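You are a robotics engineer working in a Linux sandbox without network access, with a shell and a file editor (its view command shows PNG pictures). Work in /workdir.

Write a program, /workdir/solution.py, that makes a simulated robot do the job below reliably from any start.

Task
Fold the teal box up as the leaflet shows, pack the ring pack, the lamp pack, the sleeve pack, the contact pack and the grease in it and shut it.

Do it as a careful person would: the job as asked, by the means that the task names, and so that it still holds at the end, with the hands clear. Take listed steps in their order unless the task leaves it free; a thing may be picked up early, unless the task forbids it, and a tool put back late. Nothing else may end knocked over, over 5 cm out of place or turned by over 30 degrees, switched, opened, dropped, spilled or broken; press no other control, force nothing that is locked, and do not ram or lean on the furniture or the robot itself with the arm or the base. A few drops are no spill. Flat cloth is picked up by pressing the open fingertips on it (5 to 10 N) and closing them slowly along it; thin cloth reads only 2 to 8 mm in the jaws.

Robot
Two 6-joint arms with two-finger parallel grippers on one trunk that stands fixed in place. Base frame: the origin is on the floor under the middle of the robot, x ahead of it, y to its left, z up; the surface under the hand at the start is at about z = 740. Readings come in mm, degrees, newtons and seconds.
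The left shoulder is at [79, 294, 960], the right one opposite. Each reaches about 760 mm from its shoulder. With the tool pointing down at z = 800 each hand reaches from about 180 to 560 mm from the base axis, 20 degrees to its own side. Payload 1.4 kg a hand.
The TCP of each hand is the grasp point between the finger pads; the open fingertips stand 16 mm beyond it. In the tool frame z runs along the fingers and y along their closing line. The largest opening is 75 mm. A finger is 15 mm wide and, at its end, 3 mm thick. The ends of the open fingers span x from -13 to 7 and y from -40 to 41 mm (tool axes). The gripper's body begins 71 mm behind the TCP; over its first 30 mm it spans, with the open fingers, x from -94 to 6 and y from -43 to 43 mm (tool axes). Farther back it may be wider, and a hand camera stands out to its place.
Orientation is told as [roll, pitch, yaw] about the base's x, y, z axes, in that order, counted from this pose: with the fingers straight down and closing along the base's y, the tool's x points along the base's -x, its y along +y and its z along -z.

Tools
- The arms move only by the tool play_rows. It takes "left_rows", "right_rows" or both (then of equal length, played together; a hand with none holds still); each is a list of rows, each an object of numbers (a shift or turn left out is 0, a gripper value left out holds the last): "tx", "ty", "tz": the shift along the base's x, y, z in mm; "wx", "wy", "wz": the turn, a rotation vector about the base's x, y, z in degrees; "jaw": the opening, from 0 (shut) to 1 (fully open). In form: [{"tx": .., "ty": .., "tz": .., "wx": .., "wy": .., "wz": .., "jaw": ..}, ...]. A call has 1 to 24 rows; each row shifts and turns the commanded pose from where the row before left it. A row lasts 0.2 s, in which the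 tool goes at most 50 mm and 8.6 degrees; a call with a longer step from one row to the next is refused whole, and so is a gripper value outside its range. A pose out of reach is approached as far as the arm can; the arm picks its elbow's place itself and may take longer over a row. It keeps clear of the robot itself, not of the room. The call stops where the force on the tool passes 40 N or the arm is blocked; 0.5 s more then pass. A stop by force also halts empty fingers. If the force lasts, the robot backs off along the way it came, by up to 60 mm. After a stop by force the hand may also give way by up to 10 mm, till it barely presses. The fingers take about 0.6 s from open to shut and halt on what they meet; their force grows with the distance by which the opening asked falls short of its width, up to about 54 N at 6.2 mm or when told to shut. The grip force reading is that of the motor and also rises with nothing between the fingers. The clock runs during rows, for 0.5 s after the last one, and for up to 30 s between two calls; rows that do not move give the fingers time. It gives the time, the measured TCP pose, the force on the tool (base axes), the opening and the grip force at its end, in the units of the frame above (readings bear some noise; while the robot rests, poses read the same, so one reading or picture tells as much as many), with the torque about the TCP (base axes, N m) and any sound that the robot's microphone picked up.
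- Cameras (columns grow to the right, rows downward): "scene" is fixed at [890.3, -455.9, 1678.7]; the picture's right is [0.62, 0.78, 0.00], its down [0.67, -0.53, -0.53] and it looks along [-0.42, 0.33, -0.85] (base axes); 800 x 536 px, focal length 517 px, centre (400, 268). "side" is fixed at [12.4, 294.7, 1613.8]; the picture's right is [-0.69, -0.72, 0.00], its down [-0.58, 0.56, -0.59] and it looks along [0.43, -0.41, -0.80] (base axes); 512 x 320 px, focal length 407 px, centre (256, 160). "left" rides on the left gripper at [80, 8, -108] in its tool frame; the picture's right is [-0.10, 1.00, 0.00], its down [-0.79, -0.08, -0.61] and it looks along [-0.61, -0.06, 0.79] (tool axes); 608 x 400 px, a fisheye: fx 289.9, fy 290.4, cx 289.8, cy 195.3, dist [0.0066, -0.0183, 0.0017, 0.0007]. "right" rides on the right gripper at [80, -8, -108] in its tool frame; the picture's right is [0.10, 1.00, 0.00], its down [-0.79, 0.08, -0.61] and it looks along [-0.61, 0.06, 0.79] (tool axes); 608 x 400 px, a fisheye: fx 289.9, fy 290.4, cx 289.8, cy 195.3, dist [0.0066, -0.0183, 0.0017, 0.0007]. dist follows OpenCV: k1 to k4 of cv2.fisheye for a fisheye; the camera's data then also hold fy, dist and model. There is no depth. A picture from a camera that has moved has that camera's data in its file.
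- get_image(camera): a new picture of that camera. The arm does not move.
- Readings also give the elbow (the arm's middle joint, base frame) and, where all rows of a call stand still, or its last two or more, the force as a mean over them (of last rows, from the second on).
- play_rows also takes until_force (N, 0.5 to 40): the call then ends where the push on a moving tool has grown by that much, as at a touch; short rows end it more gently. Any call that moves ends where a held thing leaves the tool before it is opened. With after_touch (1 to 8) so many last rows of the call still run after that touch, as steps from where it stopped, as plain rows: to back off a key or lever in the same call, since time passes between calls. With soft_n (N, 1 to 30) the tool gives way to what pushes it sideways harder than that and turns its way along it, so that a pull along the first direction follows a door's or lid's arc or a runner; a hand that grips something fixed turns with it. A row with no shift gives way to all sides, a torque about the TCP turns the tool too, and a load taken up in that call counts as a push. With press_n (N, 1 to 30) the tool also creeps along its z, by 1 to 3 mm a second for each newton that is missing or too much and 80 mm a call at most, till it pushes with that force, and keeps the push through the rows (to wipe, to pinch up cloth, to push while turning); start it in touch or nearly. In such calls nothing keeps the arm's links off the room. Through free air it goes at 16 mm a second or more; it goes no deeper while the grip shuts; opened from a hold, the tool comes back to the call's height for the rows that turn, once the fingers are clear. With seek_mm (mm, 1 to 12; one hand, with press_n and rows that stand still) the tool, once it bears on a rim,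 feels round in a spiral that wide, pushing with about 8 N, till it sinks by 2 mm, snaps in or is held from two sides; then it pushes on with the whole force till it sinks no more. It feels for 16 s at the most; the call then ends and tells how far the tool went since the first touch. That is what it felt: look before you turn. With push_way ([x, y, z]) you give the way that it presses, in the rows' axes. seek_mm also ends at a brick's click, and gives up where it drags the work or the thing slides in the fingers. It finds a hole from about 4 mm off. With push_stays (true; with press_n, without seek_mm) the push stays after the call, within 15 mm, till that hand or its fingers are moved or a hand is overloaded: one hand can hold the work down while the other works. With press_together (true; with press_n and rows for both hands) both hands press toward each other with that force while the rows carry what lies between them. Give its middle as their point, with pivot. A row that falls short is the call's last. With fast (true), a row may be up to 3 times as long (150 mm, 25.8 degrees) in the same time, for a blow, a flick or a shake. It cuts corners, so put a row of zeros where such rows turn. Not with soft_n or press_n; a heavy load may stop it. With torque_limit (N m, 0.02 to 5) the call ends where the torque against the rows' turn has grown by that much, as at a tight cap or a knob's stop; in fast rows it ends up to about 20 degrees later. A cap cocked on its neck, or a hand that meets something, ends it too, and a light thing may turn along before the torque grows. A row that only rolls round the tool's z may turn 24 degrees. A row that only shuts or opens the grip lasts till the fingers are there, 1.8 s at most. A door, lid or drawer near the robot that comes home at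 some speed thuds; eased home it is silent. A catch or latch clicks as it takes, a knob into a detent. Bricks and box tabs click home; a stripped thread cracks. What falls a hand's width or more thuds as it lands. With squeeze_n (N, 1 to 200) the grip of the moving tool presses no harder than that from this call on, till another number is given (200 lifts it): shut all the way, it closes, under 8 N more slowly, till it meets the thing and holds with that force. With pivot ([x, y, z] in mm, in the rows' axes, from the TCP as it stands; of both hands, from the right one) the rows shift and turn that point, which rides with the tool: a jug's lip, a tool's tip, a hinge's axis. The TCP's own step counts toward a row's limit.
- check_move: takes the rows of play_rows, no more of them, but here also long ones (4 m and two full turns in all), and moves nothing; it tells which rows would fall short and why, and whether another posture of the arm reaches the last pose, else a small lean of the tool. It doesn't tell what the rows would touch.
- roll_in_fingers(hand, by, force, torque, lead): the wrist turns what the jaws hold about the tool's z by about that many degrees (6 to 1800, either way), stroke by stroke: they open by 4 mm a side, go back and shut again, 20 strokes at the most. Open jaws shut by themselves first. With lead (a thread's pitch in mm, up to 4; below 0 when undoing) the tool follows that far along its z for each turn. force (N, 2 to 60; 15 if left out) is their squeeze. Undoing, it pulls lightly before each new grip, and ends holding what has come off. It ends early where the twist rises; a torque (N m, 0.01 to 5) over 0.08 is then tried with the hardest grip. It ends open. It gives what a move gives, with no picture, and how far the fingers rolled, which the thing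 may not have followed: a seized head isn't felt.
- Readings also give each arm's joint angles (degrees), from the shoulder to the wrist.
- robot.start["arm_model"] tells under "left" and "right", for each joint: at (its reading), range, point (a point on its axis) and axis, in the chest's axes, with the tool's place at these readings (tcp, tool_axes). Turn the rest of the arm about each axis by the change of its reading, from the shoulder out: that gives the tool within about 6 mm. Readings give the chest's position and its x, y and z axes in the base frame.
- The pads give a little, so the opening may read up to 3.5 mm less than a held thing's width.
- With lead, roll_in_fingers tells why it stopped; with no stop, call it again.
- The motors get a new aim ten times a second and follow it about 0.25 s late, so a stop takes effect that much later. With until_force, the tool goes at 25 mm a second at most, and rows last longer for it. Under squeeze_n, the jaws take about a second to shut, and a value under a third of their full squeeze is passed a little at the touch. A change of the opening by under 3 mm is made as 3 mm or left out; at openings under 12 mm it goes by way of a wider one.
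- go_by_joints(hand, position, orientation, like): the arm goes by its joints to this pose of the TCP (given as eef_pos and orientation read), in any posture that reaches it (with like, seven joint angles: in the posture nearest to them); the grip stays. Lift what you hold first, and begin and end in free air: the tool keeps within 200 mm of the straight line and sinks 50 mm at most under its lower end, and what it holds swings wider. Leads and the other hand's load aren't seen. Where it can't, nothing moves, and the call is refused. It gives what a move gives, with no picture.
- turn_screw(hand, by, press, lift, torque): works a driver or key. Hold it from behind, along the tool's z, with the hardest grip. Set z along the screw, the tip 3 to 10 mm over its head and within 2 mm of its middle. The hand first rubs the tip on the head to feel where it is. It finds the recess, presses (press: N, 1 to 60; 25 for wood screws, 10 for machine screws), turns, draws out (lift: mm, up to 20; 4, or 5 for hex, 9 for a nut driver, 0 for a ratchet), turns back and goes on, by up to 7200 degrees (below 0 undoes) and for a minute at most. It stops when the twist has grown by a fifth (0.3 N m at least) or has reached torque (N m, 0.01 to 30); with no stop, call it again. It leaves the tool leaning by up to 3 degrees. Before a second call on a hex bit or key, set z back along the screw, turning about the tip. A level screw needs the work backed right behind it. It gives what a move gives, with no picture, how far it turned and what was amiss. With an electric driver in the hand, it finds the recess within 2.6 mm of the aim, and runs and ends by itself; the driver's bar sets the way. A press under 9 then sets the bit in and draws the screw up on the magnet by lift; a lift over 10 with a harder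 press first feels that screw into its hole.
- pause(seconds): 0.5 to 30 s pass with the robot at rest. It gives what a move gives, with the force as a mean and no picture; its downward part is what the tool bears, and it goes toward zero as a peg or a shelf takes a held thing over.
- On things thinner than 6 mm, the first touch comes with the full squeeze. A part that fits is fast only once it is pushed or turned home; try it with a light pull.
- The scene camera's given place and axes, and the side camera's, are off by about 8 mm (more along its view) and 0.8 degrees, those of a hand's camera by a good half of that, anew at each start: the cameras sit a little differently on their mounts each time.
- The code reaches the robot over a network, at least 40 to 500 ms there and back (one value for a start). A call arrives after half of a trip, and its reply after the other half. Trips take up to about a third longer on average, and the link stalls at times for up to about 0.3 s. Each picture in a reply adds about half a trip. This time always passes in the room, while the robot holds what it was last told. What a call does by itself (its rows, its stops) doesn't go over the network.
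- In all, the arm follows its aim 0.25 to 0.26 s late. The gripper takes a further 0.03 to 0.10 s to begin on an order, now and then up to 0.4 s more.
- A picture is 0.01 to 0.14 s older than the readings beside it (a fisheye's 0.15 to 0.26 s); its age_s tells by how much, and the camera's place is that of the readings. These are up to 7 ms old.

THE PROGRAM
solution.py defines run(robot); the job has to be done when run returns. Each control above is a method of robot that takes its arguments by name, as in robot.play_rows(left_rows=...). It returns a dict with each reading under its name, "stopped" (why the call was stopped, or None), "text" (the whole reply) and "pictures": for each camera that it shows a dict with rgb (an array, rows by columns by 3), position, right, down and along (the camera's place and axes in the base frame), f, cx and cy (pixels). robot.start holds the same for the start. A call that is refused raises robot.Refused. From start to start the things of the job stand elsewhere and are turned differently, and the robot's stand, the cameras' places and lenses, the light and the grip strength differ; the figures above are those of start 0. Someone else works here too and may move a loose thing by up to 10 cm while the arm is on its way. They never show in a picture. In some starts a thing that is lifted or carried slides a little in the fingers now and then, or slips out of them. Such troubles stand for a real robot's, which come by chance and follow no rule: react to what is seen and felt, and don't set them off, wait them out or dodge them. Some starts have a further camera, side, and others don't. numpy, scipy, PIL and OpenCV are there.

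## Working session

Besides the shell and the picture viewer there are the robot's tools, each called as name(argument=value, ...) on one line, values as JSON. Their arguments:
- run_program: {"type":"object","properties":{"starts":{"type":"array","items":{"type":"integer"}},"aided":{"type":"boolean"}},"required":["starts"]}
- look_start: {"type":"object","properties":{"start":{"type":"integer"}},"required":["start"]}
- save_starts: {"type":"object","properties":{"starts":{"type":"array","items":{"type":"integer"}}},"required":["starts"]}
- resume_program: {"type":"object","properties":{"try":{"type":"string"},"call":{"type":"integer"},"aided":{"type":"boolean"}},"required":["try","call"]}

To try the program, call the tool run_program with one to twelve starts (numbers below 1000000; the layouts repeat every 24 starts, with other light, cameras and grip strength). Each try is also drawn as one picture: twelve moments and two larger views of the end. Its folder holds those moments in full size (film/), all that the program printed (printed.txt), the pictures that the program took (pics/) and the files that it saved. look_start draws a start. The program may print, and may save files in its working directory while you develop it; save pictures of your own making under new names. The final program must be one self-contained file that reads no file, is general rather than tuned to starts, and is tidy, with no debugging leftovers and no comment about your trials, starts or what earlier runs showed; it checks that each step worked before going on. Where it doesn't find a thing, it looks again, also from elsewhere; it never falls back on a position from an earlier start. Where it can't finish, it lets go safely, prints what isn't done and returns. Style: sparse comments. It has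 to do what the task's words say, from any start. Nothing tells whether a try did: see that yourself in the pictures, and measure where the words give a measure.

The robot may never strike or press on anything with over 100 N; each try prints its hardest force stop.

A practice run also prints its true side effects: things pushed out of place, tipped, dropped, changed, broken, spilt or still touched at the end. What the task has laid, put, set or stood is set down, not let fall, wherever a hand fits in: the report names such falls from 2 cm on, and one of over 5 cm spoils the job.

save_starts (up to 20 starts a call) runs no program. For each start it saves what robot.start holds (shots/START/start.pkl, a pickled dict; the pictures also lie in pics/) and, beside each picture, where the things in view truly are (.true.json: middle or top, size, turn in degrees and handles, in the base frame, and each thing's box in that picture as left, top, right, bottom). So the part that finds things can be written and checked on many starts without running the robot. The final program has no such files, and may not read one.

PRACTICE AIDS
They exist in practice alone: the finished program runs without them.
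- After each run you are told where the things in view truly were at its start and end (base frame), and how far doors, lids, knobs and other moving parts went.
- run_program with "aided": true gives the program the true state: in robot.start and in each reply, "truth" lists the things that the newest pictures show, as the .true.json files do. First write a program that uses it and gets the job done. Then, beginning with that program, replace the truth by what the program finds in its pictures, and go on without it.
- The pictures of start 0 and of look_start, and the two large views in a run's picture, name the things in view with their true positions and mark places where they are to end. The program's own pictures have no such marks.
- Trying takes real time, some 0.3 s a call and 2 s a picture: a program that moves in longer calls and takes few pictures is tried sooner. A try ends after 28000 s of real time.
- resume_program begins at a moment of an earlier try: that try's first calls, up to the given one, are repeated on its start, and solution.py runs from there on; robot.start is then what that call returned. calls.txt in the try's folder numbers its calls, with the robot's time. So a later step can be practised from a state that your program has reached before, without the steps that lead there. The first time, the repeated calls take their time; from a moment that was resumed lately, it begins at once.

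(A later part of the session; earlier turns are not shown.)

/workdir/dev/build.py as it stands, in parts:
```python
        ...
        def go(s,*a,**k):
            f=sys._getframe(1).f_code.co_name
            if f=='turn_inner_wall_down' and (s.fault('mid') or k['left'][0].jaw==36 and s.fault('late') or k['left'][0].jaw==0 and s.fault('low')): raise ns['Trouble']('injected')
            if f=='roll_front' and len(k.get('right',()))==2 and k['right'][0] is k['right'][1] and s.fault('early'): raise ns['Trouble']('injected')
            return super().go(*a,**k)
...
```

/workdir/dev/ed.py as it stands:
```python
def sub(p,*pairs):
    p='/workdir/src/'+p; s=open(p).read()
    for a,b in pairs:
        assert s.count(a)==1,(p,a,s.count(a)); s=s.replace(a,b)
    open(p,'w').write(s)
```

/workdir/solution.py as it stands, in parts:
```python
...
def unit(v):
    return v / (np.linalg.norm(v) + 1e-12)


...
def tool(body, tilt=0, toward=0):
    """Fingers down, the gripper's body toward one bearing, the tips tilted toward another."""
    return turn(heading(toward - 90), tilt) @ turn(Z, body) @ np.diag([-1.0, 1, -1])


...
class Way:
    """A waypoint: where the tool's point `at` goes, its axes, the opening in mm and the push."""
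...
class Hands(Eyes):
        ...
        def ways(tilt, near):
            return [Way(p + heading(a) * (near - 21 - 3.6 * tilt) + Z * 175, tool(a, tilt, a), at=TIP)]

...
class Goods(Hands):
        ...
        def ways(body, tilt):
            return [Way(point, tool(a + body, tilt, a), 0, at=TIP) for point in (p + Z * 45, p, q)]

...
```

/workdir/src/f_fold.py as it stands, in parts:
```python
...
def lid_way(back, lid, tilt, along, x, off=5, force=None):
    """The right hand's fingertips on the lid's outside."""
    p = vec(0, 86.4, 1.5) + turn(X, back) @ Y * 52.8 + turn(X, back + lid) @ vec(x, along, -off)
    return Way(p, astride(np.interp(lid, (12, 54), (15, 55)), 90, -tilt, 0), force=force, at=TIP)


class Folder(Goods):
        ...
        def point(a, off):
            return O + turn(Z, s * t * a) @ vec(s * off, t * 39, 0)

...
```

```bash
cd /workdir; cat src/e_goods.py
```

```text
# ---------------------------------------------------------------- the goods

CELL = 5
GRID = np.stack(np.meshgrid(np.arange(120, 800, CELL), np.arange(-650, 560, CELL), TABLE, indexing="ij"), -1)[:, :, 0]
SKIN = np.array([*HULL, *KNUCKLES, (-45, -45, -31), (-45, 45, -31), (60, 0, -90), (-44, 0, -71),
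                 *((x, y, z) for x, y in ((-13, 0), (-44, 31), (-44, -31)) for z in (-130, -200))]) - TIP
BENCH = (436, -200, 190)   # where the blank is folded: x, y, yaw
CREASING = (440, -40, 188)  # where the back ears and the wings are creased
PACKING = (397, -27, 207)  # where the tray is packed and shut
ANY_LEAN = range(-7, 43, 7)
NEEDED = [(BENCH, -210, -225, 170, 360), (BENCH, -150, -260, 110, 0), (BENCH, -80, -330, 40, 0),
          ((460, -43, 141), -110, -105, 125, 0), (PACKING, -110, -130, 110, 0)]


def cells(P):
    return (P[..., 1::-1] - GRID[0, 0, 1::-1]) / CELL


def oblong(place, x0, y0, x1, y1):
    return np.array([(x, y, 0) for x in (x0, x1) for y in (y0, y1)]) @ turn(Z, place[2]).T + (*place[:2], TABLE)


def region(*corners):
    mask = np.zeros(GRID.shape[:2], np.uint8)
    cv2.fillConvexPoly(mask, cv2.convexHull(np.round(cells(np.concatenate(corners))).astype(np.int32)), 1)
    return mask > 0


def clearance(mask):
    return ndimage.distance_transform_edt(~mask) * CELL


class Goods(Hands):
    """Knows where the goods lie and where the table is bare; the left hand carries them."""

    def __init__(self, robot):
        super().__init__(robot)
        self.goods, self.failed_grips = {}, []
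        self.edge = 0, 180   # slope and x of the table's near edge, till it has been charted

    def survey(self):
        pictures = self.robot.start["pictures"]
        views = [View(pictures[h], h, self.arms[h]) for h in HANDS]
        self.discover_blank(itertools.chain((View(pictures[k]) for k in ("scene", "side") if k in pictures), views[::-1]))
        x, y = self.state[BOX][:2]
        left, right = np.clip(y + 330, 90, 220), np.clip(y - 100, -420, -260)
        for (lx, lz, lR), (rx, rz, rR) in (
                ((330, 940, tool(-15, -6)), (x - 170, 930, tool(0))),
                ((400, 900, tool(-80, 12, -70)), (x - 60, 960, tool(85, 10))),
                ((420, 960, tool(0, 14)), (x - 120, 900, tool(-70, 15, 20))),
                ((500, 930, tool(30, 30, -20)), (x - 40, 930, tool(10, 28, 20)))):
            self.fly(left=[self.placed(vec(lx, left, lz), lR, 75)] + [Way()] * 2,
                     right=[self.placed(vec(max(rx, 330), right, rz), rR, 75)] + [Way()] * 2)
            for h in HANDS:
                views.append(self.view(h))
                self.fit(views[-1], rough=len(views) < 7)
        for view in views[:2]:
            self.fit(view, rough=True)
        for h in HANDS:
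            self.sight_fingertips([view for view in views if view.hand == h])
        for name in GOODS:
            if not self.find(name, views):
                self.hunt(name)
        self.chart(views)
        self.park("right")

    def discover_blank(self, views):
        if any(self.discover(view) for view in views):
            return
        for y in (-200, -350):
            self.fly(right=[self.placed(vec(400, y, 990), tool(0, 10), 75), Way(), Way()])
            if self.discover(self.view("right")):
                return
        raise Trouble("the flat box was not found")

    def find(self, name, views, z=TABLE, worst=4.5):
        """Of the fits that lie on the table, one near the camera and near the thing's last place is preferred."""
        def strayed(x, y):
            return min(np.linalg.norm(self.goods[name][:2] - (x, y)), 240) if name in self.goods else 0

        found = [(misfit + np.linalg.norm(pose[0] - (x, y, z)) / 150 + strayed(x, y) / 60, x, y, yaw)
                 for view in views for pose in [self.camera(view)] for misfit, x, y, yaw in view.spot(name, pose, z)
                 if misfit < worst and np.polyval(self.edge, y) - 10 < x < 770 and -450 < y < 480]
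        if found:
            self.goods[name] = vec(*min(found)[1:])
        return bool(found)

    def hunt(self, name):
        self.rise("left")
        places = [self.goods[name][:2]] if name in self.goods else []
        for worst in (4.5, 9):
            for x, y in places + [(400, 150), (580, 100), (400, -40), (560, 280)]:
                self.fly(left=[Way(jaw=75)] + self.above("left", self.local(vec(x, y, TABLE))))
                if self.find(name, [self.view("left")], worst=worst):
                    return
        raise Trouble(f"the {name} was not found")

    def corners(self, name, margin=0):
        x, y = vec(*GOODS[name][:2]) / 2 + margin
        return oblong(self.goods[name], -x, -y, x, y)

    def footprint(self, name):
        return region(self.corners(name))

    def chart(self, views):
        """Where the table is bare, where something tall stands, and where its near edge runs."""
        bare, thing = np.zeros((2, *GRID.shape[:2]), bool)
        for view in views:
            pose = self.camera(view)
            uv = view.project(GRID, pose)
            near = view.inside(uv) & (np.linalg.norm(GRID - pose[0], axis=-1) < 560)
            grain = cv2.blur(abs(cv2.Laplacian(cv2.GaussianBlur(view.val, (0, 0), 1), -1)), (5, 5))
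            plain = view.ground & (grain < .012 * view.light) & (abs(view.sat - np.median(view.sat[view.ground])) < .09)
            bare |= near & (sample(plain * 1.0, uv) > .5)
            vivid = cv2.dilate(((view.sat > .45) & (view.val > .35 * view.light) & ~view.teal).astype(np.uint8), None)
            for name in GOODS:
                foot = self.corners(name, 8)
                hull = cv2.convexHull(view.project(np.r_[foot, foot + Z * 26], pose).astype(np.int32))
                cv2.fillConvexPoly(vivid, hull, 0)
            thing |= near & (sample(vivid * 1.0, uv) > .3)
        known = clearance(np.any([self.footprint(name) for name in GOODS], 0)) < 30
        known |= clearance(region(self.folded(np.r_[self.state, np.zeros(9 + len(NAMES))])[0])) < 15
        ys = np.arange(-350, 250, 5.0)

        def step(slope, x0):
            inner, outer = (sample(bare * 1.0, cells(np.c_[x0 + slope * ys + d, ys])) for d in (10, -3))
            return (inner - outer).sum()

        self.edge = max(itertools.product(np.arange(-.4, .41, .02), range(160, 350, 2)), key=lambda line: step(*line))
        depth = GRID[..., 0] - np.polyval(self.edge, GRID[..., 1])
        self.bare = ndimage.binary_closing(bare | known) & ~thing & (depth > 0)
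        solid = ndimage.binary_opening(~bare & ~known & (depth > 60), np.ones((7, 7)))
        self.tall = clearance(solid) < 15

    def relief(self, without):
        low = clearance(np.any([self.footprint(name) for name in GOODS if name != without], 0)) < 10
        tray = region(oblong(self.state[BOX], -110, -95, 110, 95)) * (self.angles["front"] > 45)
        if self.packed(without):
            tray &= ~region(oblong(self.state[BOX], -94, -74, 94, 80))
        return np.maximum(np.maximum(self.tall * 105.0, tray * 60.0), low * 24.0)

    def grip_room(self, relief, x, y, body, pitch):
        p, R = vec(x, y, TABLE + 7), tool(body, pitch, body)
        skin = SKIN @ R.T + p
        over = (skin[:, 2] - TABLE - sample(relief, cells(skin))).min()
        return min(max(over, -9) / 3 + 3, self.ease("left", self.placed(p, R, 75), self.placed(p + Z * 75, R)))

    def failures(self, *grip):
        return sum((abs(vec(*grip) - failed) < (30, 30, 25, 15)).all() for failed in self.failed_grips)

    def best_grip(self, name, pitches, least):
        """The bearing of the hand's body and its lean to take the thing across its width, if any has room enough."""
        relief, (x, y, yaw) = self.relief(name), self.goods[name]
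        bodies = ([(0, a) for a in range(-120, 121, 20)] if name == "grease" else
                  [(abs(skew) / 5, wrap(yaw + end + skew)) for end in (0, 180) for skew in (0, 13, -13, 26, -26)])
        rooms = {(body, pitch): min(self.grip_room(relief, x, y, body, pitch) - cost, 6) - abs(pitch - 14) / 10
                 for cost, body in bodies for pitch in pitches}
        return max((grip for grip in rooms if rooms[grip] >= least),
                   key=lambda grip: rooms[grip] - 3 * self.failures(x, y, *grip), default=None)

    def can_fetch(self, name):
        x, y, _ = self.goods[name]
        return x > np.polyval(self.edge, y) + 150

    def fetch(self, name):
        """Draws a thing that lies out of reach nearer, under the fingertips. It may push others along."""
        height, (x, y, _) = GOODS[name][2], self.goods[name]
        p = self.local(vec(x, y, TABLE + height))
        a = self.radial("left", p)[0]
        p, q = p - heading(a) * 3, p - heading(a) * 85

        def ways(body, tilt):
            return [Way(point, tool(a + body, tilt, a), 0, at=TIP) for point in (p + Z * 45, p, q)]

        self.fly(left=ways(*self.easiest("left", ways, lambda body, tilt: tilt / 8, (90, -90), range(32, 63, 5)))[:1])
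        pull = -heading(a) * 3 - Z * 6
        self.go(left=landing(p) + [Way(p, force=-Z * 6), Way(p, force=pull), Way(q, force=pull), Way(force=-Z * 6),
                                   Way(q + Z * 10), Way(q + Z * 90)], step=14)
        self.goods[name][:2] = end = self.world(q)[:2]
        for other in GOODS:
            if np.linalg.norm(self.goods[other][:2] - end) < 110 and not self.packed(other):
                self.hunt(other)

    def take_up(self, name, pitches, least=-2.5):
        """Grips the thing and gives the hand's turn and lean. None where it can't be had with such a lean."""
        width = GOODS[name][1]
        for attempt in range(7):
            if not (grip := self.best_grip(name, pitches, least)):
                return None
            was, R = self.goods[name], tool(*grip, grip[0])
            self.failed_grips.append((*was[:2], *grip))
            floor, hover, jaw, worst = (TABLE + CARD, 62, width + 14, 7) if self.packed(name) else (TABLE, 38, 75, 4.5)
            p = vec(*was[:2], floor)
            self.fly(left=[self.placed(p + Z * 90, R, 75)])
            self.go(left=[self.placed(p + Z * (hover + 22), R), self.placed(p + Z * hover, R), Way(), Way()], step=25)
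            if not self.find(name, [self.view("left")], floor, worst) and attempt < 3:
                self.hunt(name)
                continue
            now = self.goods[name]
            if np.linalg.norm((now - was)[:2]) > 14 or (name != "grease" and abs(wrap(2 * (now - was)[2])) > 24):
                self.rise("left")
                continue
            p = vec(*now[:2], floor)
            self.go(left=[self.placed(p + Z * (hover - 4), R, jaw), self.placed(p + Z * 34, R), Way()], step=8)
            self.trim("left")
            self.go(left=[self.placed(p + Z * 16, R)], step=12)
            self.urge("left", self.placed(p + Z * 7, R), -Z, 0, 4, 8)
            if abs(self.shut_jaws("left", 20) - width + 1) < 5:
                self.failed_grips.pop()
                return grip
            self.go(left=[Way(jaw=jaw)] * 3 + [self.placed(p + Z * 90, R)], squeeze_n=200)
            self.hunt(name)
        raise Trouble(f"the {name} could not be picked up")

    def carry_to(self, name, p, R, over):
        """Takes what the hand holds to p, `over` mm above the table, and sets it down; if that fails, back where it lay."""
        width, start = GOODS[name][1], self.world(self.tip("left"))
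        for goal, axes in ((p + Z * (start[2] - TABLE), R), (start, self.want["left"].R)):
            try:
                self.go(left=[Way(self.tip("left") * [1, 1, 0] + Z * (start[2] - TABLE + over + 8))], step=25, carrying=True)
                self.fly(left=[self.placed(goal + Z * (over + 4), axes)], carrying=True)
                self.go(left=[self.placed(goal + Z * 26, axes)], step=20, carrying=True)
                self.trim("left")
                self.go(left=[self.placed(goal + Z * 8, axes), self.placed(goal - Z * 2, axes), Way()], step=12, carrying=True)
                break
            except Trouble:
                if self.opening("left") < width - 9:
                    break
        held, here = self.opening("left") > width - 9, self.tip("left")
        self.go(left=[Way(jaw=width + 9 if held else None)] * 3 + [Way(here + Z * 25), Way(here * [1, 1, 0] + Z * 105)],
                step=25, squeeze_n=200)
        self.goods[name] = vec(*self.world(here)[:2], bearing(axes[:, 1]) + 90)
        return held and axes is R

    def spot_for(self, name, taken, pitch):
        """A bare place out of the way, and the hand's turn and lean there."""
        others = np.any([self.footprint(other) for other in GOODS if other != name], 0)
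        free = np.minimum(np.minimum(clearance(~self.bare | others), clearance(self.tall)), clearance(taken) + 14)
        reach = np.linalg.norm((GRID - self.arms["left"].base)[..., :2], axis=-1)
        way = np.linalg.norm(GRID[..., :2] - self.goods[name][:2], axis=-1)
        merit = np.minimum(free, 58) - np.maximum(reach - 545, 0) / 3 - way / 60 - 99 * (free < 38)
        merit -= np.maximum(GRID[..., 1] - 200, 0) / 12
        relief, found = self.relief(name), []
        for _ in range(8):
            cell = np.unravel_index(np.argmax(merit), merit.shape)
            x, y, _ = GRID[cell]
            a = bearing(GRID[cell] - self.arms["left"].base)
            found += [(min(self.grip_room(relief, x, y, a + off, lean), 6) + merit[cell] / 3 - abs(off) / 30 - abs(lean - pitch) / 7
                       - max(lean - 28, 0) / 5 - 3 * self.failures(x, y, a + off, lean), x, y, a + off, lean)
                      for off in (0, 35, -35, 70, -70) for lean in (pitch, pitch - 7, pitch + 7, pitch - 14, pitch + 14)]
            merit[np.linalg.norm(GRID - GRID[cell], axis=-1) < 45] -= 99
        return max(found)[1:]

    def set_aside(self, name, taken):
        for _ in range(4):
            if grip := self.take_up(name, ANY_LEAN, -2.5 if self.can_fetch(name) else -20):
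                x, y, body, pitch = self.spot_for(name, taken, grip[1])
                across = region(np.array([self.goods[name], (x, y, 0)]))
                over = 100 if clearance(self.relief(name) > 30)[across].min() < 75 else 34
                if self.carry_to(name, vec(x, y, TABLE), tool(body, pitch, body), over):
                    return
                self.failed_grips.append((x, y, body, pitch))
                self.hunt(name)
            elif self.can_fetch(name):
                self.fetch(name)
        raise Trouble(f"the {name} could not be put aside")

    def clear_bench(self):
        """Puts aside whatever lies where the blank will be slid and folded."""
        taken = np.any([region(oblong(*patch)) for patch in NEEDED], 0)
        for share in np.linspace(0, 1, 6):
            place = self.state[BOX] + share * np.r_[(BENCH - self.state[BOX])[:2], self.offset(*BENCH)[1]]
            taken |= region(oblong(place, -165, -155, 165, 300), oblong(place, -108, -212, 108, 360))
        for name in sorted(GOODS, key=lambda name: -self.goods[name][1]):
            if (self.footprint(name) & taken).any():
                self.set_aside(name, taken)

    def in_tray(self, x, y):
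        return (abs(self.local(vec(x, y, TABLE))[:2]) < (95, 78)).all()

    def packed(self, name):
        return self.angles["front"] > 45 and self.in_tray(*self.goods[name][:2])
```

```bash
cd /workdir; rm -rf keep/src084; cp -r src keep/src084; python3 dev/build.py final; wc -l solution.py; python3 -m pyflakes solution.py 2>&1 | head; grep -n "open(\|pickle\|truth\|print(\|import " solution.py; awk 'length>140' solution.py | wc -l; cat src/b_model.py src/c_vision.py
```

```text
1675 solution.py
python3.13: No module named pyflakes
2:import contextlib
3:import itertools
4:import re
6:import cv2
7:import numpy as np
8:from scipy import ndimage
9:from scipy.optimize import least_squares
10:from scipy.spatial import cKDTree
11:from scipy.spatial.transform import Rotation
884:    def footprint(self, name):
903:        known = clearance(np.any([self.footprint(name) for name in GOODS], 0)) < 30
918:        low = clearance(np.any([self.footprint(name) for name in GOODS if name != without], 0)) < 10
1019:        others = np.any([self.footprint(other) for other in GOODS if other != name], 0)
1057:            if (self.footprint(name) & taken).any():
1598:                print(f"{what}: {trouble}")
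1675:        print(f"Not done: {job.doing} ({trouble}), and all that comes after it.")
2
# ---------------------------------------------------------------- the box and the goods
# Box frame: origin under the middle of the base, x to the near side, y to the lid.

def mirrored(half):
    return half + [(-x, y) for x, y in half[::-1]]


END = {1: "near", -1: "far"}
PANELS = {  # parent, a point of the crease, bearing away from the crease, outline
    "base": (None, (0, 0), 0, mirrored([(101.5, -86.8), (101.5, 86.4)])),
    "front": ("base", (0, -86.8), 270, mirrored([(102, -86.8), (102, -139.7)])),
    "rim": ("front", (0, -139.7), 270, mirrored([(98.5, -139.7), (98.5, -146.5)])),
    "inner": ("rim", (0, -146.5), 270,
              mirrored([(98.5, -146.5), (96, -198.5), (74, -198.5), (72, -201.5), (41, -201.5), (39, -198.5)])),
    "back": ("base", (0, 86.4), 90, mirrored([(102, 86.4), (102, 139.2)])),
    "lid": ("back", (0, 139.2), 90, mirrored([(97.1, 139.2), (97.1, 303)])),
    "flap": ("lid", (0, 303), 90, mirrored([(92, 303), (81, 350)])),
}
for s, end in END.items():
    PANELS[end + " side"] = ("base", (101.5 * s, 0), 90 - 90 * s,
                             [(x * s, y) for x, y in ((101.5, -84), (155, -84), (155, 84), (101.5, 84))])
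    PANELS[end + " wing"] = ("lid", (97.1 * s, 240), 90 - 90 * s, [
        (x * s, y) for x, y in ((97.1, 146), (110, 151), (122, 162), (133, 178), (143, 198), (143, 281), (97.1, 297))])
    for t, which in ((-1, " front ear"), (1, " back ear")):
        PANELS[end + which] = (end + " side", (124 * s, 83 * t), 90 * t, [
            (x * s, y * t) for x, y in ((105, 83), (105, 143.5), (143, 143.5), (153.5, 123), (153.5, 83))])
NAMES = list(PANELS)
CARD = 3.0

GOODS = {  # length, width, height, hue, place in the box
    "ring pack": (66, 48, 20, 214, (-48, 37)),
    "lamp pack": (66, 40, 22, 47, (1, -31)),
    "sleeve pack": (60, 36, 20, 3, (-56, -34)),
    "contact pack": (64, 32, 18, 268, (57, -32)),
    "grease": (49, 49, 21, 139, (46, 40)),
}


def crease(name):
    _, point, out, _ = PANELS[name]
    return vec(*point, CARD / 2), out


class Blank:
    """Points round the edge of each panel, and where they go as the creases turn."""

    def __init__(self):
        self.parent = [NAMES.index(PANELS[n][0] or n) for n in NAMES]
        self.pivot = np.array([crease(n)[0] for n in NAMES])
        self.axis = np.array([heading(crease(n)[1] - 90) for n in NAMES])
        self.carries = np.eye(len(NAMES), dtype=bool)
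        rings = []
        for k, name in enumerate(NAMES):
            self.carries[k] |= self.carries[self.parent[k]]
            corners = np.array([(x, y, CARD / 2) for x, y in PANELS[name][3]])
            rings.append(np.concatenate([np.linspace(a, b, int(np.linalg.norm(b - a) / 7) + 1, endpoint=False)
                                         for a, b in zip(corners, np.roll(corners, -1, 0))]))
        self.points = np.concatenate(rings)
        self.panel = np.repeat(np.arange(len(rings)), [len(r) for r in rings])
        self.rings = [np.flatnonzero(self.panel == k) for k in range(len(rings))]
        self.after = np.concatenate([np.roll(r, -1) for r in self.rings])
        self.before = np.concatenate([np.roll(r, 1) for r in self.rings])

    def fold(self, origin, axes, angles):
        """The points, and each panel's axes and pivot. angles[0] belongs to the base and is idle."""
        R, t = [axes], [origin]
        for k in range(1, len(NAMES)):
            j = self.parent[k]
            R.append(R[j] @ turn(self.axis[k], angles[k]))
            t.append(t[j] + (R[j] - R[k]) @ self.pivot[k])
        R, t = np.array(R), np.array(t)
        return (np.einsum("nij,nj->ni", R[self.panel], self.points) + t[self.panel], R,
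                np.einsum("nij,nj->ni", R, self.pivot) + t)


BLANK = Blank()
# ---------------------------------------------------------------- pictures

def sample(image, uv):
    return ndimage.map_coordinates(image, [uv[..., 1], uv[..., 0]], order=1, mode="nearest")


def largest_patches(mask, count):
    _, labels, stats, _ = cv2.connectedComponentsWithStats(mask)
    return [labels == k + 1 for k in np.argsort(-stats[1:, cv2.CC_STAT_AREA])[:count]]


class View:
    """A picture, sorted into card and background. A camera's pose is (place, axes as columns)."""

    def __init__(self, picture, hand=None, arm=None):
        self.picture, self.hand = picture, hand
        self.pose = vec(*picture["position"]), np.array([picture[k] for k in ("right", "down", "along")], float).T
        if hand:
            self.q = arm.q
            p, R = arm.fk(arm.q)
            self.mount = (self.pose[0] - p) @ R, R.T @ self.pose[1]
        self.rgb = cv2.GaussianBlur(picture["rgb"].astype(np.float32), (0, 0), .8)
        self.hue, self.sat, self.val = cv2.split(cv2.cvtColor(self.rgb, cv2.COLOR_RGB2HSV))
        beige = (self.hue > 15) & (self.hue < 80) & (self.sat > .04) & (self.sat < .5)
        bright = self.val[beige & (self.val > 90)]
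        self.light = np.median(bright) if bright.size else 150
        self.ground = beige & (self.val > .38 * self.light)
        self.teal = (abs(self.hue - 180) < 19) & (self.sat > .33) & (self.val > .1 * self.light)
        self.vote = (self.teal * 1.0 - self.ground)[::2, ::2].astype(np.float32)

    def project(self, P, pose):
        c, k = (P - pose[0]) @ pose[1], self.picture
        if k.get("model") == "fisheye":
            r = np.hypot(c[..., 0], c[..., 1]) + 1e-9
            angle = np.arctan2(r, c[..., 2])
            scale = angle * np.polyval([*k["dist"][::-1], 1], np.minimum(angle, 1.4) ** 2) / r
        else:
            scale = 1 / np.maximum(c[..., 2], 20)
        return c[..., :2] * scale[..., None] * (k["f"], k.get("fy", k["f"])) + (k["cx"], k["cy"])

    def onto(self, uv, pose, z):
        """Where the pixel's ray meets a level plane."""
        k = self.picture
        xy = (uv - (k["cx"], k["cy"])) / (k["f"], k.get("fy", k["f"]))
        r = np.hypot(*xy) + 1e-9
        ray = pose[1] @ np.r_[xy, r / np.tan(r) if k.get("model") == "fisheye" else 1]
        return pose[0] + ray * (z - pose[0][2]) / min(ray[2], -.02)

    def inside(self, uv, margin=2):
        return ((uv > margin) & (uv < np.array(self.val.shape[::-1]) - 1 - margin)).all(-1)

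    def edges(self):
        """Points where card borders on background, with the outward normals."""
        mask = self.teal.astype(np.uint8)
        loops = [c[:, 0] for c in cv2.findContours(mask, cv2.RETR_LIST, cv2.CHAIN_APPROX_NONE)[0] if len(c) > 40]
        uv = np.concatenate(loops + [np.zeros((1, 2))]).astype(float)
        gy, gx = np.gradient(cv2.GaussianBlur(mask.astype(np.float32), (0, 0), 1.5))
        normal = -np.stack([sample(gx, uv), sample(gy, uv)], 1)
        normal /= np.linalg.norm(normal, axis=1)[:, None] + 1e-9
        steps = np.arange(-3.5, 3.6, .5)
        red = sample(self.rgb[..., 0], uv[:, None] + normal[:, None] * steps[:, None])
        rise = np.clip((red - red[:, :1]) / np.maximum(red[:, -1:] - red[:, :1], 1), 0, 1)
        good = (red[:, -1] > red[:, 0] + 15) & (sample(self.ground * 1.0, uv + 4 * normal) > .5) & self.inside(uv, 4)
        offset = 3.5 - (rise[:, 1:] + rise[:, :-1]).sum(1) / 4
        return (uv + normal * offset[:, None])[good], normal[good]

    def cover(self, uv, shrink=1):
        mask = np.zeros(self.teal[::shrink, ::shrink].shape, np.uint8)
        corners = np.round(uv * 4 / shrink).astype(np.int32)
        for ring in BLANK.rings:
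            cv2.fillPoly(mask, [corners[ring]], 1, shift=2)
        return mask

    def overlap(self, P, pose):
        return float(self.vote.ravel() @ self.cover(self.project(P, pose), 2).ravel())

    def outline(self, P, R, pose):
        """The blank's silhouette: indices of its points, their places on the card's face and outward normals."""
        uv = self.project(P, pose)
        along = uv[BLANK.after] - uv[BLANK.before]
        normal = along[:, ::-1] * (1, -1) / (np.linalg.norm(along, axis=1)[:, None] + 1e-9)
        mask = self.cover(uv)
        ahead, behind = (sample(mask, uv + normal * d) > 0 for d in (2.5, -2.5))
        index = np.flatnonzero((ahead != behind) & self.inside(uv, 5))
        normal = normal[index] * np.where(ahead[index], -1, 1)[:, None]
        half = R[BLANK.panel[index], :, 2] * CARD / 2
        outward = np.sign(((self.project(P[index] + half, pose) - uv[index]) * normal).sum(1))
        return index, P[index] + half * outward[:, None], normal

    def spot(self, name, pose, z):
        """Places (misfit, x, y, yaw) where one of the goods may lie at height z."""
        length, width, height, hue, _ = GOODS[name]
        off = abs(wrap(self.hue - hue))
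        mask = (off < 17) & (self.sat > (.58 if name == "lamp pack" else .36)) & (self.val > .16 * self.light)
        mask = cv2.medianBlur(mask.astype(np.uint8), 3)
        joined = cv2.dilate(mask, np.ones((7, 7), np.uint8))
        without_leads = cv2.morphologyEx(ndimage.binary_fill_holes(joined).astype(np.uint8), cv2.MORPH_OPEN,
                                         cv2.getStructuringElement(cv2.MORPH_ELLIPSE, (23, 23)))
        ways = np.array([heading(a)[:2] for a in range(0, 360, 15)])
        if length == width:
            body = np.array([heading(a) * width / 2 + Z * h for a in range(0, 360, 15) for h in (height - 6, height)])
        else:
            body = np.array([(x * length, y * width, h) for x in (-.5, .5) for y in (-.5, .5) for h in (1, height)])
        found = []
        for patch in largest_patches(joined, 4) + largest_patches(without_leads, 2):
            uv = np.argwhere(patch & (mask > 0))[:, ::-1]
            if not len(uv):
                continue
            middle = self.onto(uv.mean(0), pose, z + height * .8)
            scale = np.linalg.norm(middle - pose[0]) / self.picture["f"]
            if not .12 < len(uv) * scale ** 2 / (length * width) < 2:
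                continue
            reach = (uv @ ways.T).max(0) + 1

            def misfit(x):
                P = body @ turn(Z, x[2]).T + (x[0], x[1], z)
                return ((self.project(P, pose) @ ways.T).max(0) - reach) * scale

            fits = [least_squares(misfit, (*middle[:2], yaw), loss="soft_l1", max_nfev=12)
                    for yaw in ((0,) if length == width else (0, 60, 120))]
            best = min(fits, key=lambda f: f.cost)
            found.append((float(np.sqrt(np.mean(best.fun ** 2))), *best.x))
        return sorted(found)


# ---------------------------------------------------------------- keeping track

ARM_DOUBT = [.4, .7, .7, 4, 1.3, 2.8, 3, 3, 3, 4, 3, 4, .4, .4, .4]
FINGERTIPS = np.array([(6, -39.3, 13), (6, 39.3, 13)])
SLOT = {"left": slice(0, 15), "right": slice(15, 30)}
BOX, SHAKE, LIFT, BENDS = slice(30, 33), slice(33, 39), slice(39, 42), slice(42, None)


class Eyes(Motion):
    """Fits the blank's outline to each picture. One Kalman filter holds both arms' errors and the box's place."""

    def __init__(self, robot):
        super().__init__(robot)
        self.state = np.zeros(33)
        self.cov = np.diag(np.square(ARM_DOUBT * 2 + [300, 300, 90]))
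        self.angles = dict.fromkeys(NAMES, 0.0)
        self.doubt = dict.fromkeys(NAMES, .7)

    def view(self, h):
        return View(self.call("get_image", camera=h)["pictures"][h], h, self.arms[h])

    def camera(self, view, state=None):
        state = self.state if state is None else state
        if not view.hand:
            return view.pose
        errors = state[SLOT[view.hand]]
        p, R = self.arms[view.hand].true_pose(view.q, errors)
        return p + R @ (view.mount[0] + errors[9:12]), R @ rotvec(errors[12:]) @ view.mount[1]

    def put(self, x, y, yaw):
        self.state[BOX] = x, y, yaw
        self.origin, self.axes = vec(x, y, TABLE), turn(Z, yaw)

    def believe(self, state, cov):
        self.state, self.cov = state, cov
        self.put(*state[BOX])
        for h, arm in self.arms.items():
            arm.errors = state[SLOT[h]].copy()

    def unsure(self, mm):
        self.cov[BOX, BOX] += np.diag([mm, mm, mm / 2.5]) ** 2

    def expect(self, name, angle, doubt):
        self.angles[name], self.doubt[name] = angle, doubt

    @staticmethod
    def folded(x):
        z, roll, pitch = x[LIFT]
        return BLANK.fold(vec(x[30], x[31], TABLE + z), turn(Z, x[32]) @ rotvec(vec(roll, pitch, 0)), x[BENDS])

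    def search(self, view, x, spread):
        """Moves and folds the blank, one number at a time, till it covers what is teal."""
        pose, x, start = self.camera(view, x), x.copy(), x.copy()
        free = [k for k in range(30, len(x)) if (k < 33 and spread[k] > 1) or (k >= 42 and spread[k] > 9)]

        def score(x):
            return view.overlap(self.folded(x)[0], pose) - 6 * np.sum(((x - start)[free] / spread[free]) ** 2)

        best = score(x)
        for share in (1, .5, .25):
            for _ in range(8):
                before = best
                for k in free:
                    for step in np.array((1, -1) if k < 33 else (1, -1, 2, -2)) * share * min(spread[k], 12 if k == 32 else 40):
                        trial = x.copy()
                        trial[k] += step
                        if (value := score(trial)) > best:
                            best, x = value, trial
                if best == before:
                    break
        return x, best

    def fit(self, view, rough=False):
        """Takes in one picture. False, and nothing is changed, if the outline doesn't fit."""
        shake = [.8] * 3 + [.2] * 3 if view.hand else [9] * 3 + [.9] * 3
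        lift = [.3, .1, .1] if max(self.angles.values()) < 40 else [1.5, .8, .8]
        prior = np.r_[self.state, np.zeros(9), [self.angles[n] for n in NAMES]]
        spread = np.r_[np.sqrt(np.diag(self.cov)), shake, lift, [self.doubt[n] for n in NAMES]]
        weight = np.diag(spread ** -2.0)
        weight[:33, :33] = np.linalg.inv(self.cov)
        x = self.search(view, prior, spread)[0]
        uv, normal = view.edges()
        if len(uv) < 60:
            return False
        tree = cKDTree(np.c_[uv, normal * 12])
        twist = np.zeros((6, len(x)))
        twist[:, SHAKE] = np.eye(6)
        for turn_no, scale in enumerate((30, 20, 14, 10) * bool(rough) + (8, 6, 5, 4, 3, 2, 2, 1.5, 1.5, 1.2)):
            place, axes = self.camera(view, x)
            if view.hand and turn_no % 5 == 0:
                for k in range(len(x))[SLOT[view.hand]]:
                    p, R = self.camera(view, x + .2 * (np.arange(len(x)) == k))
                    twist[:, k] = np.r_[p - place, logrot(R @ axes.T)] / .2
            pose = place + x[SHAKE][:3], rotvec(x[SHAKE][3:]) @ axes
            P, R, pivots = self.folded(x)
            index, P, n = view.outline(P, R, pose)
            at = view.project(P, pose)
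            apart, nearest = tree.query(np.c_[at, n * 12])
            miss = ((at - uv[nearest]) * n).sum(1)
            trust = (apart < 3 * scale + 4) / (1 + (miss / scale) ** 2) ** 2
            g = np.stack([((view.project(P + e * .1, pose) - at) * n).sum(1) / .1 for e in (X, Y, Z)], 1)
            lever = np.radians(np.cross(P - vec(x[30], x[31], TABLE), g))
            J = -np.c_[g, np.radians(np.cross(P - pose[0], g))] @ twist
            J[:, BOX], J[:, LIFT] = np.c_[g[:, :2], lever[:, 2]], np.c_[g[:, 2], (lever @ R[0])[:, :2]]
            hinge = np.einsum("kij,kj->ki", R, BLANK.axis)
            J[:, BENDS] = np.radians(np.cross(P, g) @ hinge.T - g @ np.cross(hinge, pivots).T) * BLANK.carries[BLANK.panel[index]]
            J[:, BENDS.start] = 0
            w = trust / max(.7, scale / 3) ** 2 / max(1, trust.sum() / 50)
            H = weight + J.T @ (J * w[:, None])
            x = x - np.linalg.solve(H, J.T @ (w * miss) + weight @ (x - prior))
        outside, inside = (sample(view.vote, (at + n * d) / 2) for d in (5, -5))
        matched = (apart < 7) & (abs(miss) < 2.5)
        against = ~matched & ((outside > .5) | (inside < -.5))
        if matched.sum() < 25 or against.sum() > .6 * matched.sum():
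            return False
        cov = np.linalg.inv(H)
        self.believe(x[:33], cov[:33, :33])
        for name, angle, variance in zip(NAMES, x[BENDS], np.diag(cov)[BENDS]):
            self.expect(name, angle, min(self.doubt[name], 3 * np.sqrt(variance) + 2))
        return True

    def sight_fingertips(self, views):
        """The open fingertips in a hand's own pictures tell how its camera sits."""
        view, seen = views[0], []
        brightest = np.max([v.val / v.light for v in views], 0)
        for uv in view.project(FINGERTIPS, view.mount):
            window = uv + np.stack(np.meshgrid(np.arange(-24, 24, .25), np.arange(-24, 30, .25)), -1)
            labels = ndimage.label(sample(brightest, window) < .3)[0]
            dark = window[labels == np.bincount(labels[-1], minlength=2)[1:].argmax() + 1]
            if not len(dark):
                return
            seen.append(dark[dark[:, 1] < dark[:, 1].min() + 3].mean(0))

        def misfit(state):
            errors = state[SLOT[view.hand]]
            return (view.project(FINGERTIPS, (view.mount[0] + errors[9:12], rotvec(errors[12:]) @ view.mount[1])) - seen).ravel()

        miss = misfit(self.state)
        J = np.transpose([misfit(self.state + step * .1) - miss for step in np.eye(33)]) / .1
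        weight = np.linalg.inv(J @ self.cov @ J.T + .5 * np.eye(4))
        if miss @ weight @ miss < 30:
            gain = self.cov @ J.T @ weight
            self.believe(self.state - gain @ miss, self.cov - gain @ J @ self.cov)

    def discover(self, view):
        """Looks for the flat blank anywhere in the picture."""
        patches = largest_patches(view.teal.astype(np.uint8), 1)
        if not patches:
            return False
        middle = view.onto(np.argwhere(patches[0]).mean(0)[::-1], self.camera(view), TABLE)
        x, spread = np.r_[self.state, np.zeros(9 + len(NAMES))], np.zeros(42 + len(NAMES))
        spread[BOX] = 40
        tries = []
        for yaw in range(0, 360, 30):
            x[BOX] = *(middle - 70 * heading(yaw + 90))[:2], yaw
            tries.append(self.search(view, x, spread))
        self.put(*max(tries, key=lambda t: t[1])[0][BOX])
        return self.fit(view, rough=True)
```

```bash
cd /workdir; awk 'length>140{print FILENAME": "FNR": "$0}' src/*.py; ls view | head -30; python3 - <<'E'
import ast,re
s=open('solution.py').read(); t=ast.parse(s)
names=[n.name for n in ast.walk(t) if isinstance(n,(ast.FunctionDef,ast.ClassDef))]+[x.id for n in t.body if isinstance(n,ast.Assign) for g in n.targets for x in ast.walk(g) if isinstance(x,ast.Name)]
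print('unused:',[n for n in names if len(re.findall(r'\b'+n+r'\b',s))<2])
E
```

```text
src/f_fold.py: 199:             ways.append(Way(point(a, 5), tool(body, tilt, body), force=unit(point(a, 0) - point(a, 5)) * np.interp(a, (130, 174), (1.5, 3))))
src/f_fold.py: 464:         self.go(right=[lid_way(back, back / 7, 52, along, x) for back, along, x in ((28, 100, 55), (42, 105, 55), (56, 115, 45), (70, 125, 35))], step=20)
a.png
b.png
ends.png
m0.png
m1.png
unused: ['run']
```

```bash
cd /workdir/dev; cat > e085.py <<'E'
from ed import sub
sub('f_fold.py',
('''            ways.append(Way(point(a, 5), tool(body, tilt, body), force=unit(point(a, 0) - point(a, 5)) * np.interp(a, (130, 174), (1.5, 3))))
''','''            push = unit(point(a, 0) - point(a, 5)) * np.interp(a, (130, 174), (1.5, 3))
            ways.append(Way(point(a, 5), tool(body, tilt, body), force=push))
'''),
('''        self.go(right=[lid_way(back, back / 7, 52, along, x) for back, along, x in ((28, 100, 55), (42, 105, 55), (56, 115, 45), (70, 125, 35))], step=20)
''','''        self.go(right=[lid_way(back, back / 7, 52, along, x)
                       for back, along, x in ((28, 100, 55), (42, 105, 55), (56, 115, 45), (70, 125, 35))], step=20)
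'''))
E
python3 e085.py; cd ..; python3 dev/build.py final; python3 -c "
import importlib.util as u
s=u.spec_from_file_location('s','solution.py'); m=u.module_from_spec(s); s.loader.exec_module(m); print(m.run)"; rm -rf __pycache__ keep/src085; cp -r src keep/src085; cp solution.py keep/solution085.py; tail -5 solution.py
```

```text
<function run at 0x7f892f4e5580>
        job.work()
    except Exception as trouble:
        with contextlib.suppress(robot.Refused):
            job.let_go()
        print(f"Not done: {job.doing} ({trouble}), and all that comes after it.")
```

run_program(starts=[408,409,410,411,412,413,414,415,416,417,418,419])

```text
start 408: the program ran to its end; ended at 798 s after 425 calls; force stops 0; side effects: none; picture: runs/085_start408/film.png
truly, at the start (base frame, mm): teal box middle [464.0, -137.0, 741.0], turned -149.0 degrees; ring pack middle [296.0, 226.0, 750.0], turned 136.0 degrees; teal box inside top [465.0, -139.0, 743.0], turned -149.0 degrees; lamp pack middle [571.0, 108.0, 751.0], turned -140.0 degrees; sleeve pack middle [414.0, 221.0, 750.0], turned -38.0 degrees; contact pack middle [291.0, 35.0, 749.0], turned 37.0 degrees; grease middle [317.0, 124.0, 750.0], turned 35.0 degrees; green patch plug middle [369.0, 333.0, 745.0], turned -78.0 degrees; teal box right front ear middle [297.0, -107.0, 741.0], turned to -0.0 degrees (shut 90.0, open 0.0); teal box right side middle [355.0, -204.0, 741.0], turned to 0.0 degrees (shut 90.0, open 0.0); green patch lead middle [252.0, 367.0, 743.0]; teal box front wall middle [406.0, -40.0, 741.0], turned to -0.0 degrees (shut 90.0, open 0.0); teal box wall top middle [391.0, -15.0, 741.0], turned to -0.0 degrees (shut 90.0, open 0.0); teal box inner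 wall middle [376.0, 10.0, 741.0], turned to -0.0 degrees (shut 90.0, open 0.0); green patch plug middle [346.0, 445.0, 745.0], turned -78.0 degrees; teal box right back ear middle [413.0, -300.0, 741.0], turned to 0.0 degrees (shut 90.0, open 0.0)
truly, at the end (base frame, mm): teal box middle [408.0, -27.0, 741.0], turned -151.0 degrees; ring pack middle [468.0, -39.0, 753.0], turned 120.0 degrees; teal box inside top [409.0, -28.0, 743.0], turned -151.0 degrees; lamp pack middle [390.0, -1.0, 754.0], turned 118.0 degrees; sleeve pack middle [439.0, 28.0, 753.0], turned -61.0 degrees; contact pack middle [340.0, -25.0, 752.0], turned -61.0 degrees; grease middle [389.0, -89.0, 754.0], turned -163.0 degrees; green patch plug middle [369.0, 333.0, 745.0], turned -78.0 degrees; green patch lead middle [252.0, 367.0, 743.0]; green patch plug middle [346.0, 445.0, 745.0], turned -78.0 degrees; teal box wall top middle [368.0, 46.0, 795.0], turned to 84.4 degrees (shut 90.0, open 0.0); teal box left front ear middle [431.0, 81.0, 768.0], turned to 89.6 degrees (shut 90.0, open 0.0); teal box front wall middle [366.0, 49.0, 768.0], turned to 89.5 degrees (shut 90.0, open 0.0); teal box inner wall middle [370.0, 43.0, 769.0], turned to 94.8 degrees (shut 90.0, open 0.0); teal box lid flap middle [372.0, 39.0, 771.0], turned to 87.2 degrees (shut 90.0, open 0.0); blue patch lead middle [220.0, 524.0, 743.0]
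truly, parts that move: teal box right front ear turns from 90 (shut) to 0 (open) degrees: -0 at the start, -21.7 to 137.2 on the way, 89.6 at the end; teal box right side turns from 90 (shut) to 0 (open) degrees: 0 at the start, 0 to 145.9 on the way, 89.6 at the end; teal box front wall turns from 90 (shut) to 0 (open) degrees: -0 at the start, -0.3 to 90.5 on the way, 89.5 at the end; teal box wall top turns from 90 (shut) to 0 (open) degrees: -0 at the start, -0.2 to 97.5 on the way, 84.4 at the end; teal box inner wall turns from 90 (shut) to 0 (open) degrees: -0 at the start, -0 to 110.2 on the way, 94.8 at the end; teal box right back ear turns from 90 (shut) to 0 (open) degrees: 0 at the start, -20.4 to 172 on the way, 92.9 at the end; teal box back wall turns from 90 (shut) to 0 (open) degrees: -0 at the start, -6.1 to 90.6 on the way, 90.5 at the end; teal box right lid wing turns from 90 (shut) to 0 (open) degrees: 0 at the start, 0 to 172 on the way, 97.7 at the end

start 409: the program ran to its end; ended at 990 s after 422 calls; force stops 0; side effects: none; picture: runs/085_start409/film.png
truly, at the start (base frame, mm): teal box middle [492.0, -326.0, 741.0], turned -158.0 degrees; ring pack middle [490.0, 82.0, 750.0], turned -93.0 degrees; teal box inside top [493.0, -327.0, 743.0], turned -158.0 degrees; lamp pack middle [319.0, -60.0, 751.0], turned 20.0 degrees; sleeve pack middle [294.0, -198.0, 750.0], turned 125.0 degrees; contact pack middle [575.0, -65.0, 749.0], turned 103.0 degrees; grease middle [383.0, 18.0, 750.0], turned 76.0 degrees; blue patch plug middle [351.0, 425.0, 746.0], turned -78.0 degrees; blue patch lead middle [255.0, 347.0, 743.0]; purple patch plug middle [341.0, 470.0, 746.0], turned -78.0 degrees; blue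 patch plug middle [374.0, 314.0, 746.0], turned -78.0 degrees; green patch plug middle [382.0, 268.0, 745.0], turned -78.0 degrees; green patch lead middle [287.0, 190.0, 743.0]; teal box right front ear middle [331.0, -271.0, 741.0], turned to -0.0 degrees (shut 90.0, open 0.0); teal box right side middle [374.0, -375.0, 741.0], turned to 0.0 degrees (shut 90.0, open 0.0); green patch plug middle [405.0, 156.0, 745.0], turned -78.0 degrees
truly, at the end (base frame, mm): teal box middle [406.0, -31.0, 741.0], turned -151.0 degrees; ring pack middle [465.0, -35.0, 753.0], turned 126.0 degrees; teal box inside top [406.0, -33.0, 743.0], turned -151.0 degrees; lamp pack middle [391.0, -5.0, 754.0], turned -61.0 degrees; sleeve pack middle [442.0, 30.0, 753.0], turned 119.0 degrees; contact pack middle [345.0, -32.0, 752.0], turned 118.0 degrees; grease middle [388.0, -87.0, 754.0], turned 131.0 degrees; blue patch plug middle [374.0, 314.0, 746.0], turned -78.0 degrees; green patch plug middle [382.0, 268.0, 745.0], turned -78.0 degrees; blue patch lead middle [255.0, 347.0, 743.0]; green patch lead middle [287.0, 190.0, 743.0]; green patch plug middle [405.0, 156.0, 745.0], turned -78.0 degrees; teal box wall top middle [366.0, 42.0, 795.0], turned to 81.9 degrees (shut 90.0, open 0.0); teal box left front ear middle [429.0, 77.0, 768.0], turned to 89.6 degrees (shut 90.0, open 0.0); teal box front wall middle [364.0, 45.0, 768.0], turned to 89.5 degrees (shut 90.0, open 0.0); teal box inner wall middle [368.0, 39.0, 769.0], turned to 97.3 degrees (shut 90.0, open 0.0)
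truly, parts that move: teal box right front ear turns from 90 (shut) to 0 (open) degrees: -0 at the start, -28.5 to 138.1 on the way, 89.6 at the end; teal box right side turns from 90 (shut) to 0 (open) degrees: 0 at the start, -0.1 to 148.8 on the way, 89.6 at the end; teal box right back ear turns from 90 (shut) to 0 (open) degrees: 0 at the start, -28.5 to 172 on the way, 95.4 at the end; teal box back wall turns from 90 (shut) to 0 (open) degrees: -0 at the start, -4.2 to 89.6 on the way, 89.6 at the end; teal box right lid wing turns from 90 (shut) to 0 (open) degrees: 0 at the start, 0 to 169.7 on the way, 95.8 at the end; teal box lid turns from 90 (shut) to 0 (open) degrees: 0 at the start, -1.1 to 93.1 on the way, 93.1 at the end; teal box front wall turns from 90 (shut) to 0 (open) degrees: -0 at the start, -0 to 90.5 on the way, 89.5 at the end; teal box left back ear turns from 90 (shut) to 0 (open) degrees: 0 at the start, -3.2 to 172 on the way, 94.8 at the end

start 410: the program ran to its end; ended at 805 s after 398 calls; force stops 0; side effects: none; picture: runs/085_start410/film.png
truly, at the start (base frame, mm): teal box middle [539.0, -172.0, 741.0], turned 171.0 degrees; ring pack middle [562.0, 236.0, 750.0], turned 49.0 degrees; teal box inside top [539.0, -174.0, 743.0], turned 171.0 degrees; lamp pack middle [428.0, 111.0, 751.0], turned -44.0 degrees; sleeve pack middle [427.0, 240.0, 750.0], turned -106.0 degrees; contact pack middle [286.0, 232.0, 749.0], turned 74.0 degrees; grease middle [324.0, 144.0, 750.0], turned -110.0 degrees; teal box right side middle [413.0, -151.0, 741.0], turned to 0.0 degrees (shut 90.0, open 0.0); teal box right front ear middle [431.0, -40.0, 741.0], turned to -0.0 degrees (shut 90.0, open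 0.0); green patch plug middle [405.0, 369.0, 745.0], turned -78.0 degrees; teal box right back ear middle [395.0, -263.0, 741.0], turned to 0.0 degrees (shut 90.0, open 0.0); green patch lead middle [287.0, 403.0, 743.0]; teal box front wall middle [557.0, -60.0, 741.0], turned to -0.0 degrees (shut 90.0, open 0.0); teal box wall top middle [562.0, -31.0, 741.0], turned to -0.0 degrees (shut 90.0, open 0.0); green patch plug middle [382.0, 480.0, 745.0], turned -78.0 degrees; teal box back wall middle [521.0, -284.0, 741.0], turned to -0.0 degrees (shut 90.0, open 0.0)
truly, at the end (base frame, mm): teal box middle [403.0, -31.0, 741.0], turned -152.0 degrees; ring pack middle [466.0, -39.0, 753.0], turned -62.0 degrees; teal box inside top [404.0, -32.0, 743.0], turned -152.0 degrees; lamp pack middle [389.0, -4.0, 754.0], turned -61.0 degrees; sleeve pack middle [440.0, 26.0, 753.0], turned 118.0 degrees; contact pack middle [339.0, -25.0, 752.0], turned -62.0 degrees; grease middle [386.0, -88.0, 754.0], turned 44.0 degrees; green patch plug middle [405.0, 369.0, 745.0], turned -78.0 degrees; green patch lead middle [287.0, 403.0, 743.0]; teal box wall top middle [364.0, 43.0, 795.0], turned to 85.8 degrees (shut 90.0, open 0.0); teal box left front ear middle [427.0, 77.0, 768.0], turned to 89.6 degrees (shut 90.0, open 0.0); teal box front wall middle [362.0, 45.0, 768.0], turned to 89.5 degrees (shut 90.0, open 0.0); teal box inner wall middle [366.0, 39.0, 769.0], turned to 93.4 degrees (shut 90.0, open 0.0); teal box lid flap middle [368.0, 35.0, 769.0], turned to 86.4 degrees (shut 90.0, open 0.0); teal box right back ear middle [379.0, -138.0, 768.0], turned to 91.4 degrees (shut 90.0, open 0.0); teal box right front ear middle [300.0, 8.0, 768.0], turned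 to 89.6 degrees (shut 90.0, open 0.0)
truly, parts that move: teal box right side turns from 90 (shut) to 0 (open) degrees: 0 at the start, -0.3 to 146.2 on the way, 89.6 at the end; teal box right front ear turns from 90 (shut) to 0 (open) degrees: -0 at the start, -23 to 136.4 on the way, 89.6 at the end; teal box right back ear turns from 90 (shut) to 0 (open) degrees: 0 at the start, -21.9 to 172 on the way, 91.4 at the end; teal box front wall turns from 90 (shut) to 0 (open) degrees: -0 at the start, -0.3 to 90.5 on the way, 89.5 at the end; teal box wall top turns from 90 (shut) to 0 (open) degrees: -0 at the start, -0.2 to 97.2 on the way, 85.8 at the end; teal box back wall turns from 90 (shut) to 0 (open) degrees: -0 at the start, -6.5 to 90.6 on the way, 89.5 at the end; teal box right lid wing turns from 90 (shut) to 0 (open) degrees: 0 at the start, 0 to 172 on the way, 97.5 at the end; teal box lid turns from 90 (shut) to 0 (open) degrees: 0 at the start, -2.3 to 93.4 on the way, 93.4 at the end

start 411: the program ran to its end; ended at 759 s after 410 calls; force stops 0; side effects: none; picture: runs/085_start411/film.png
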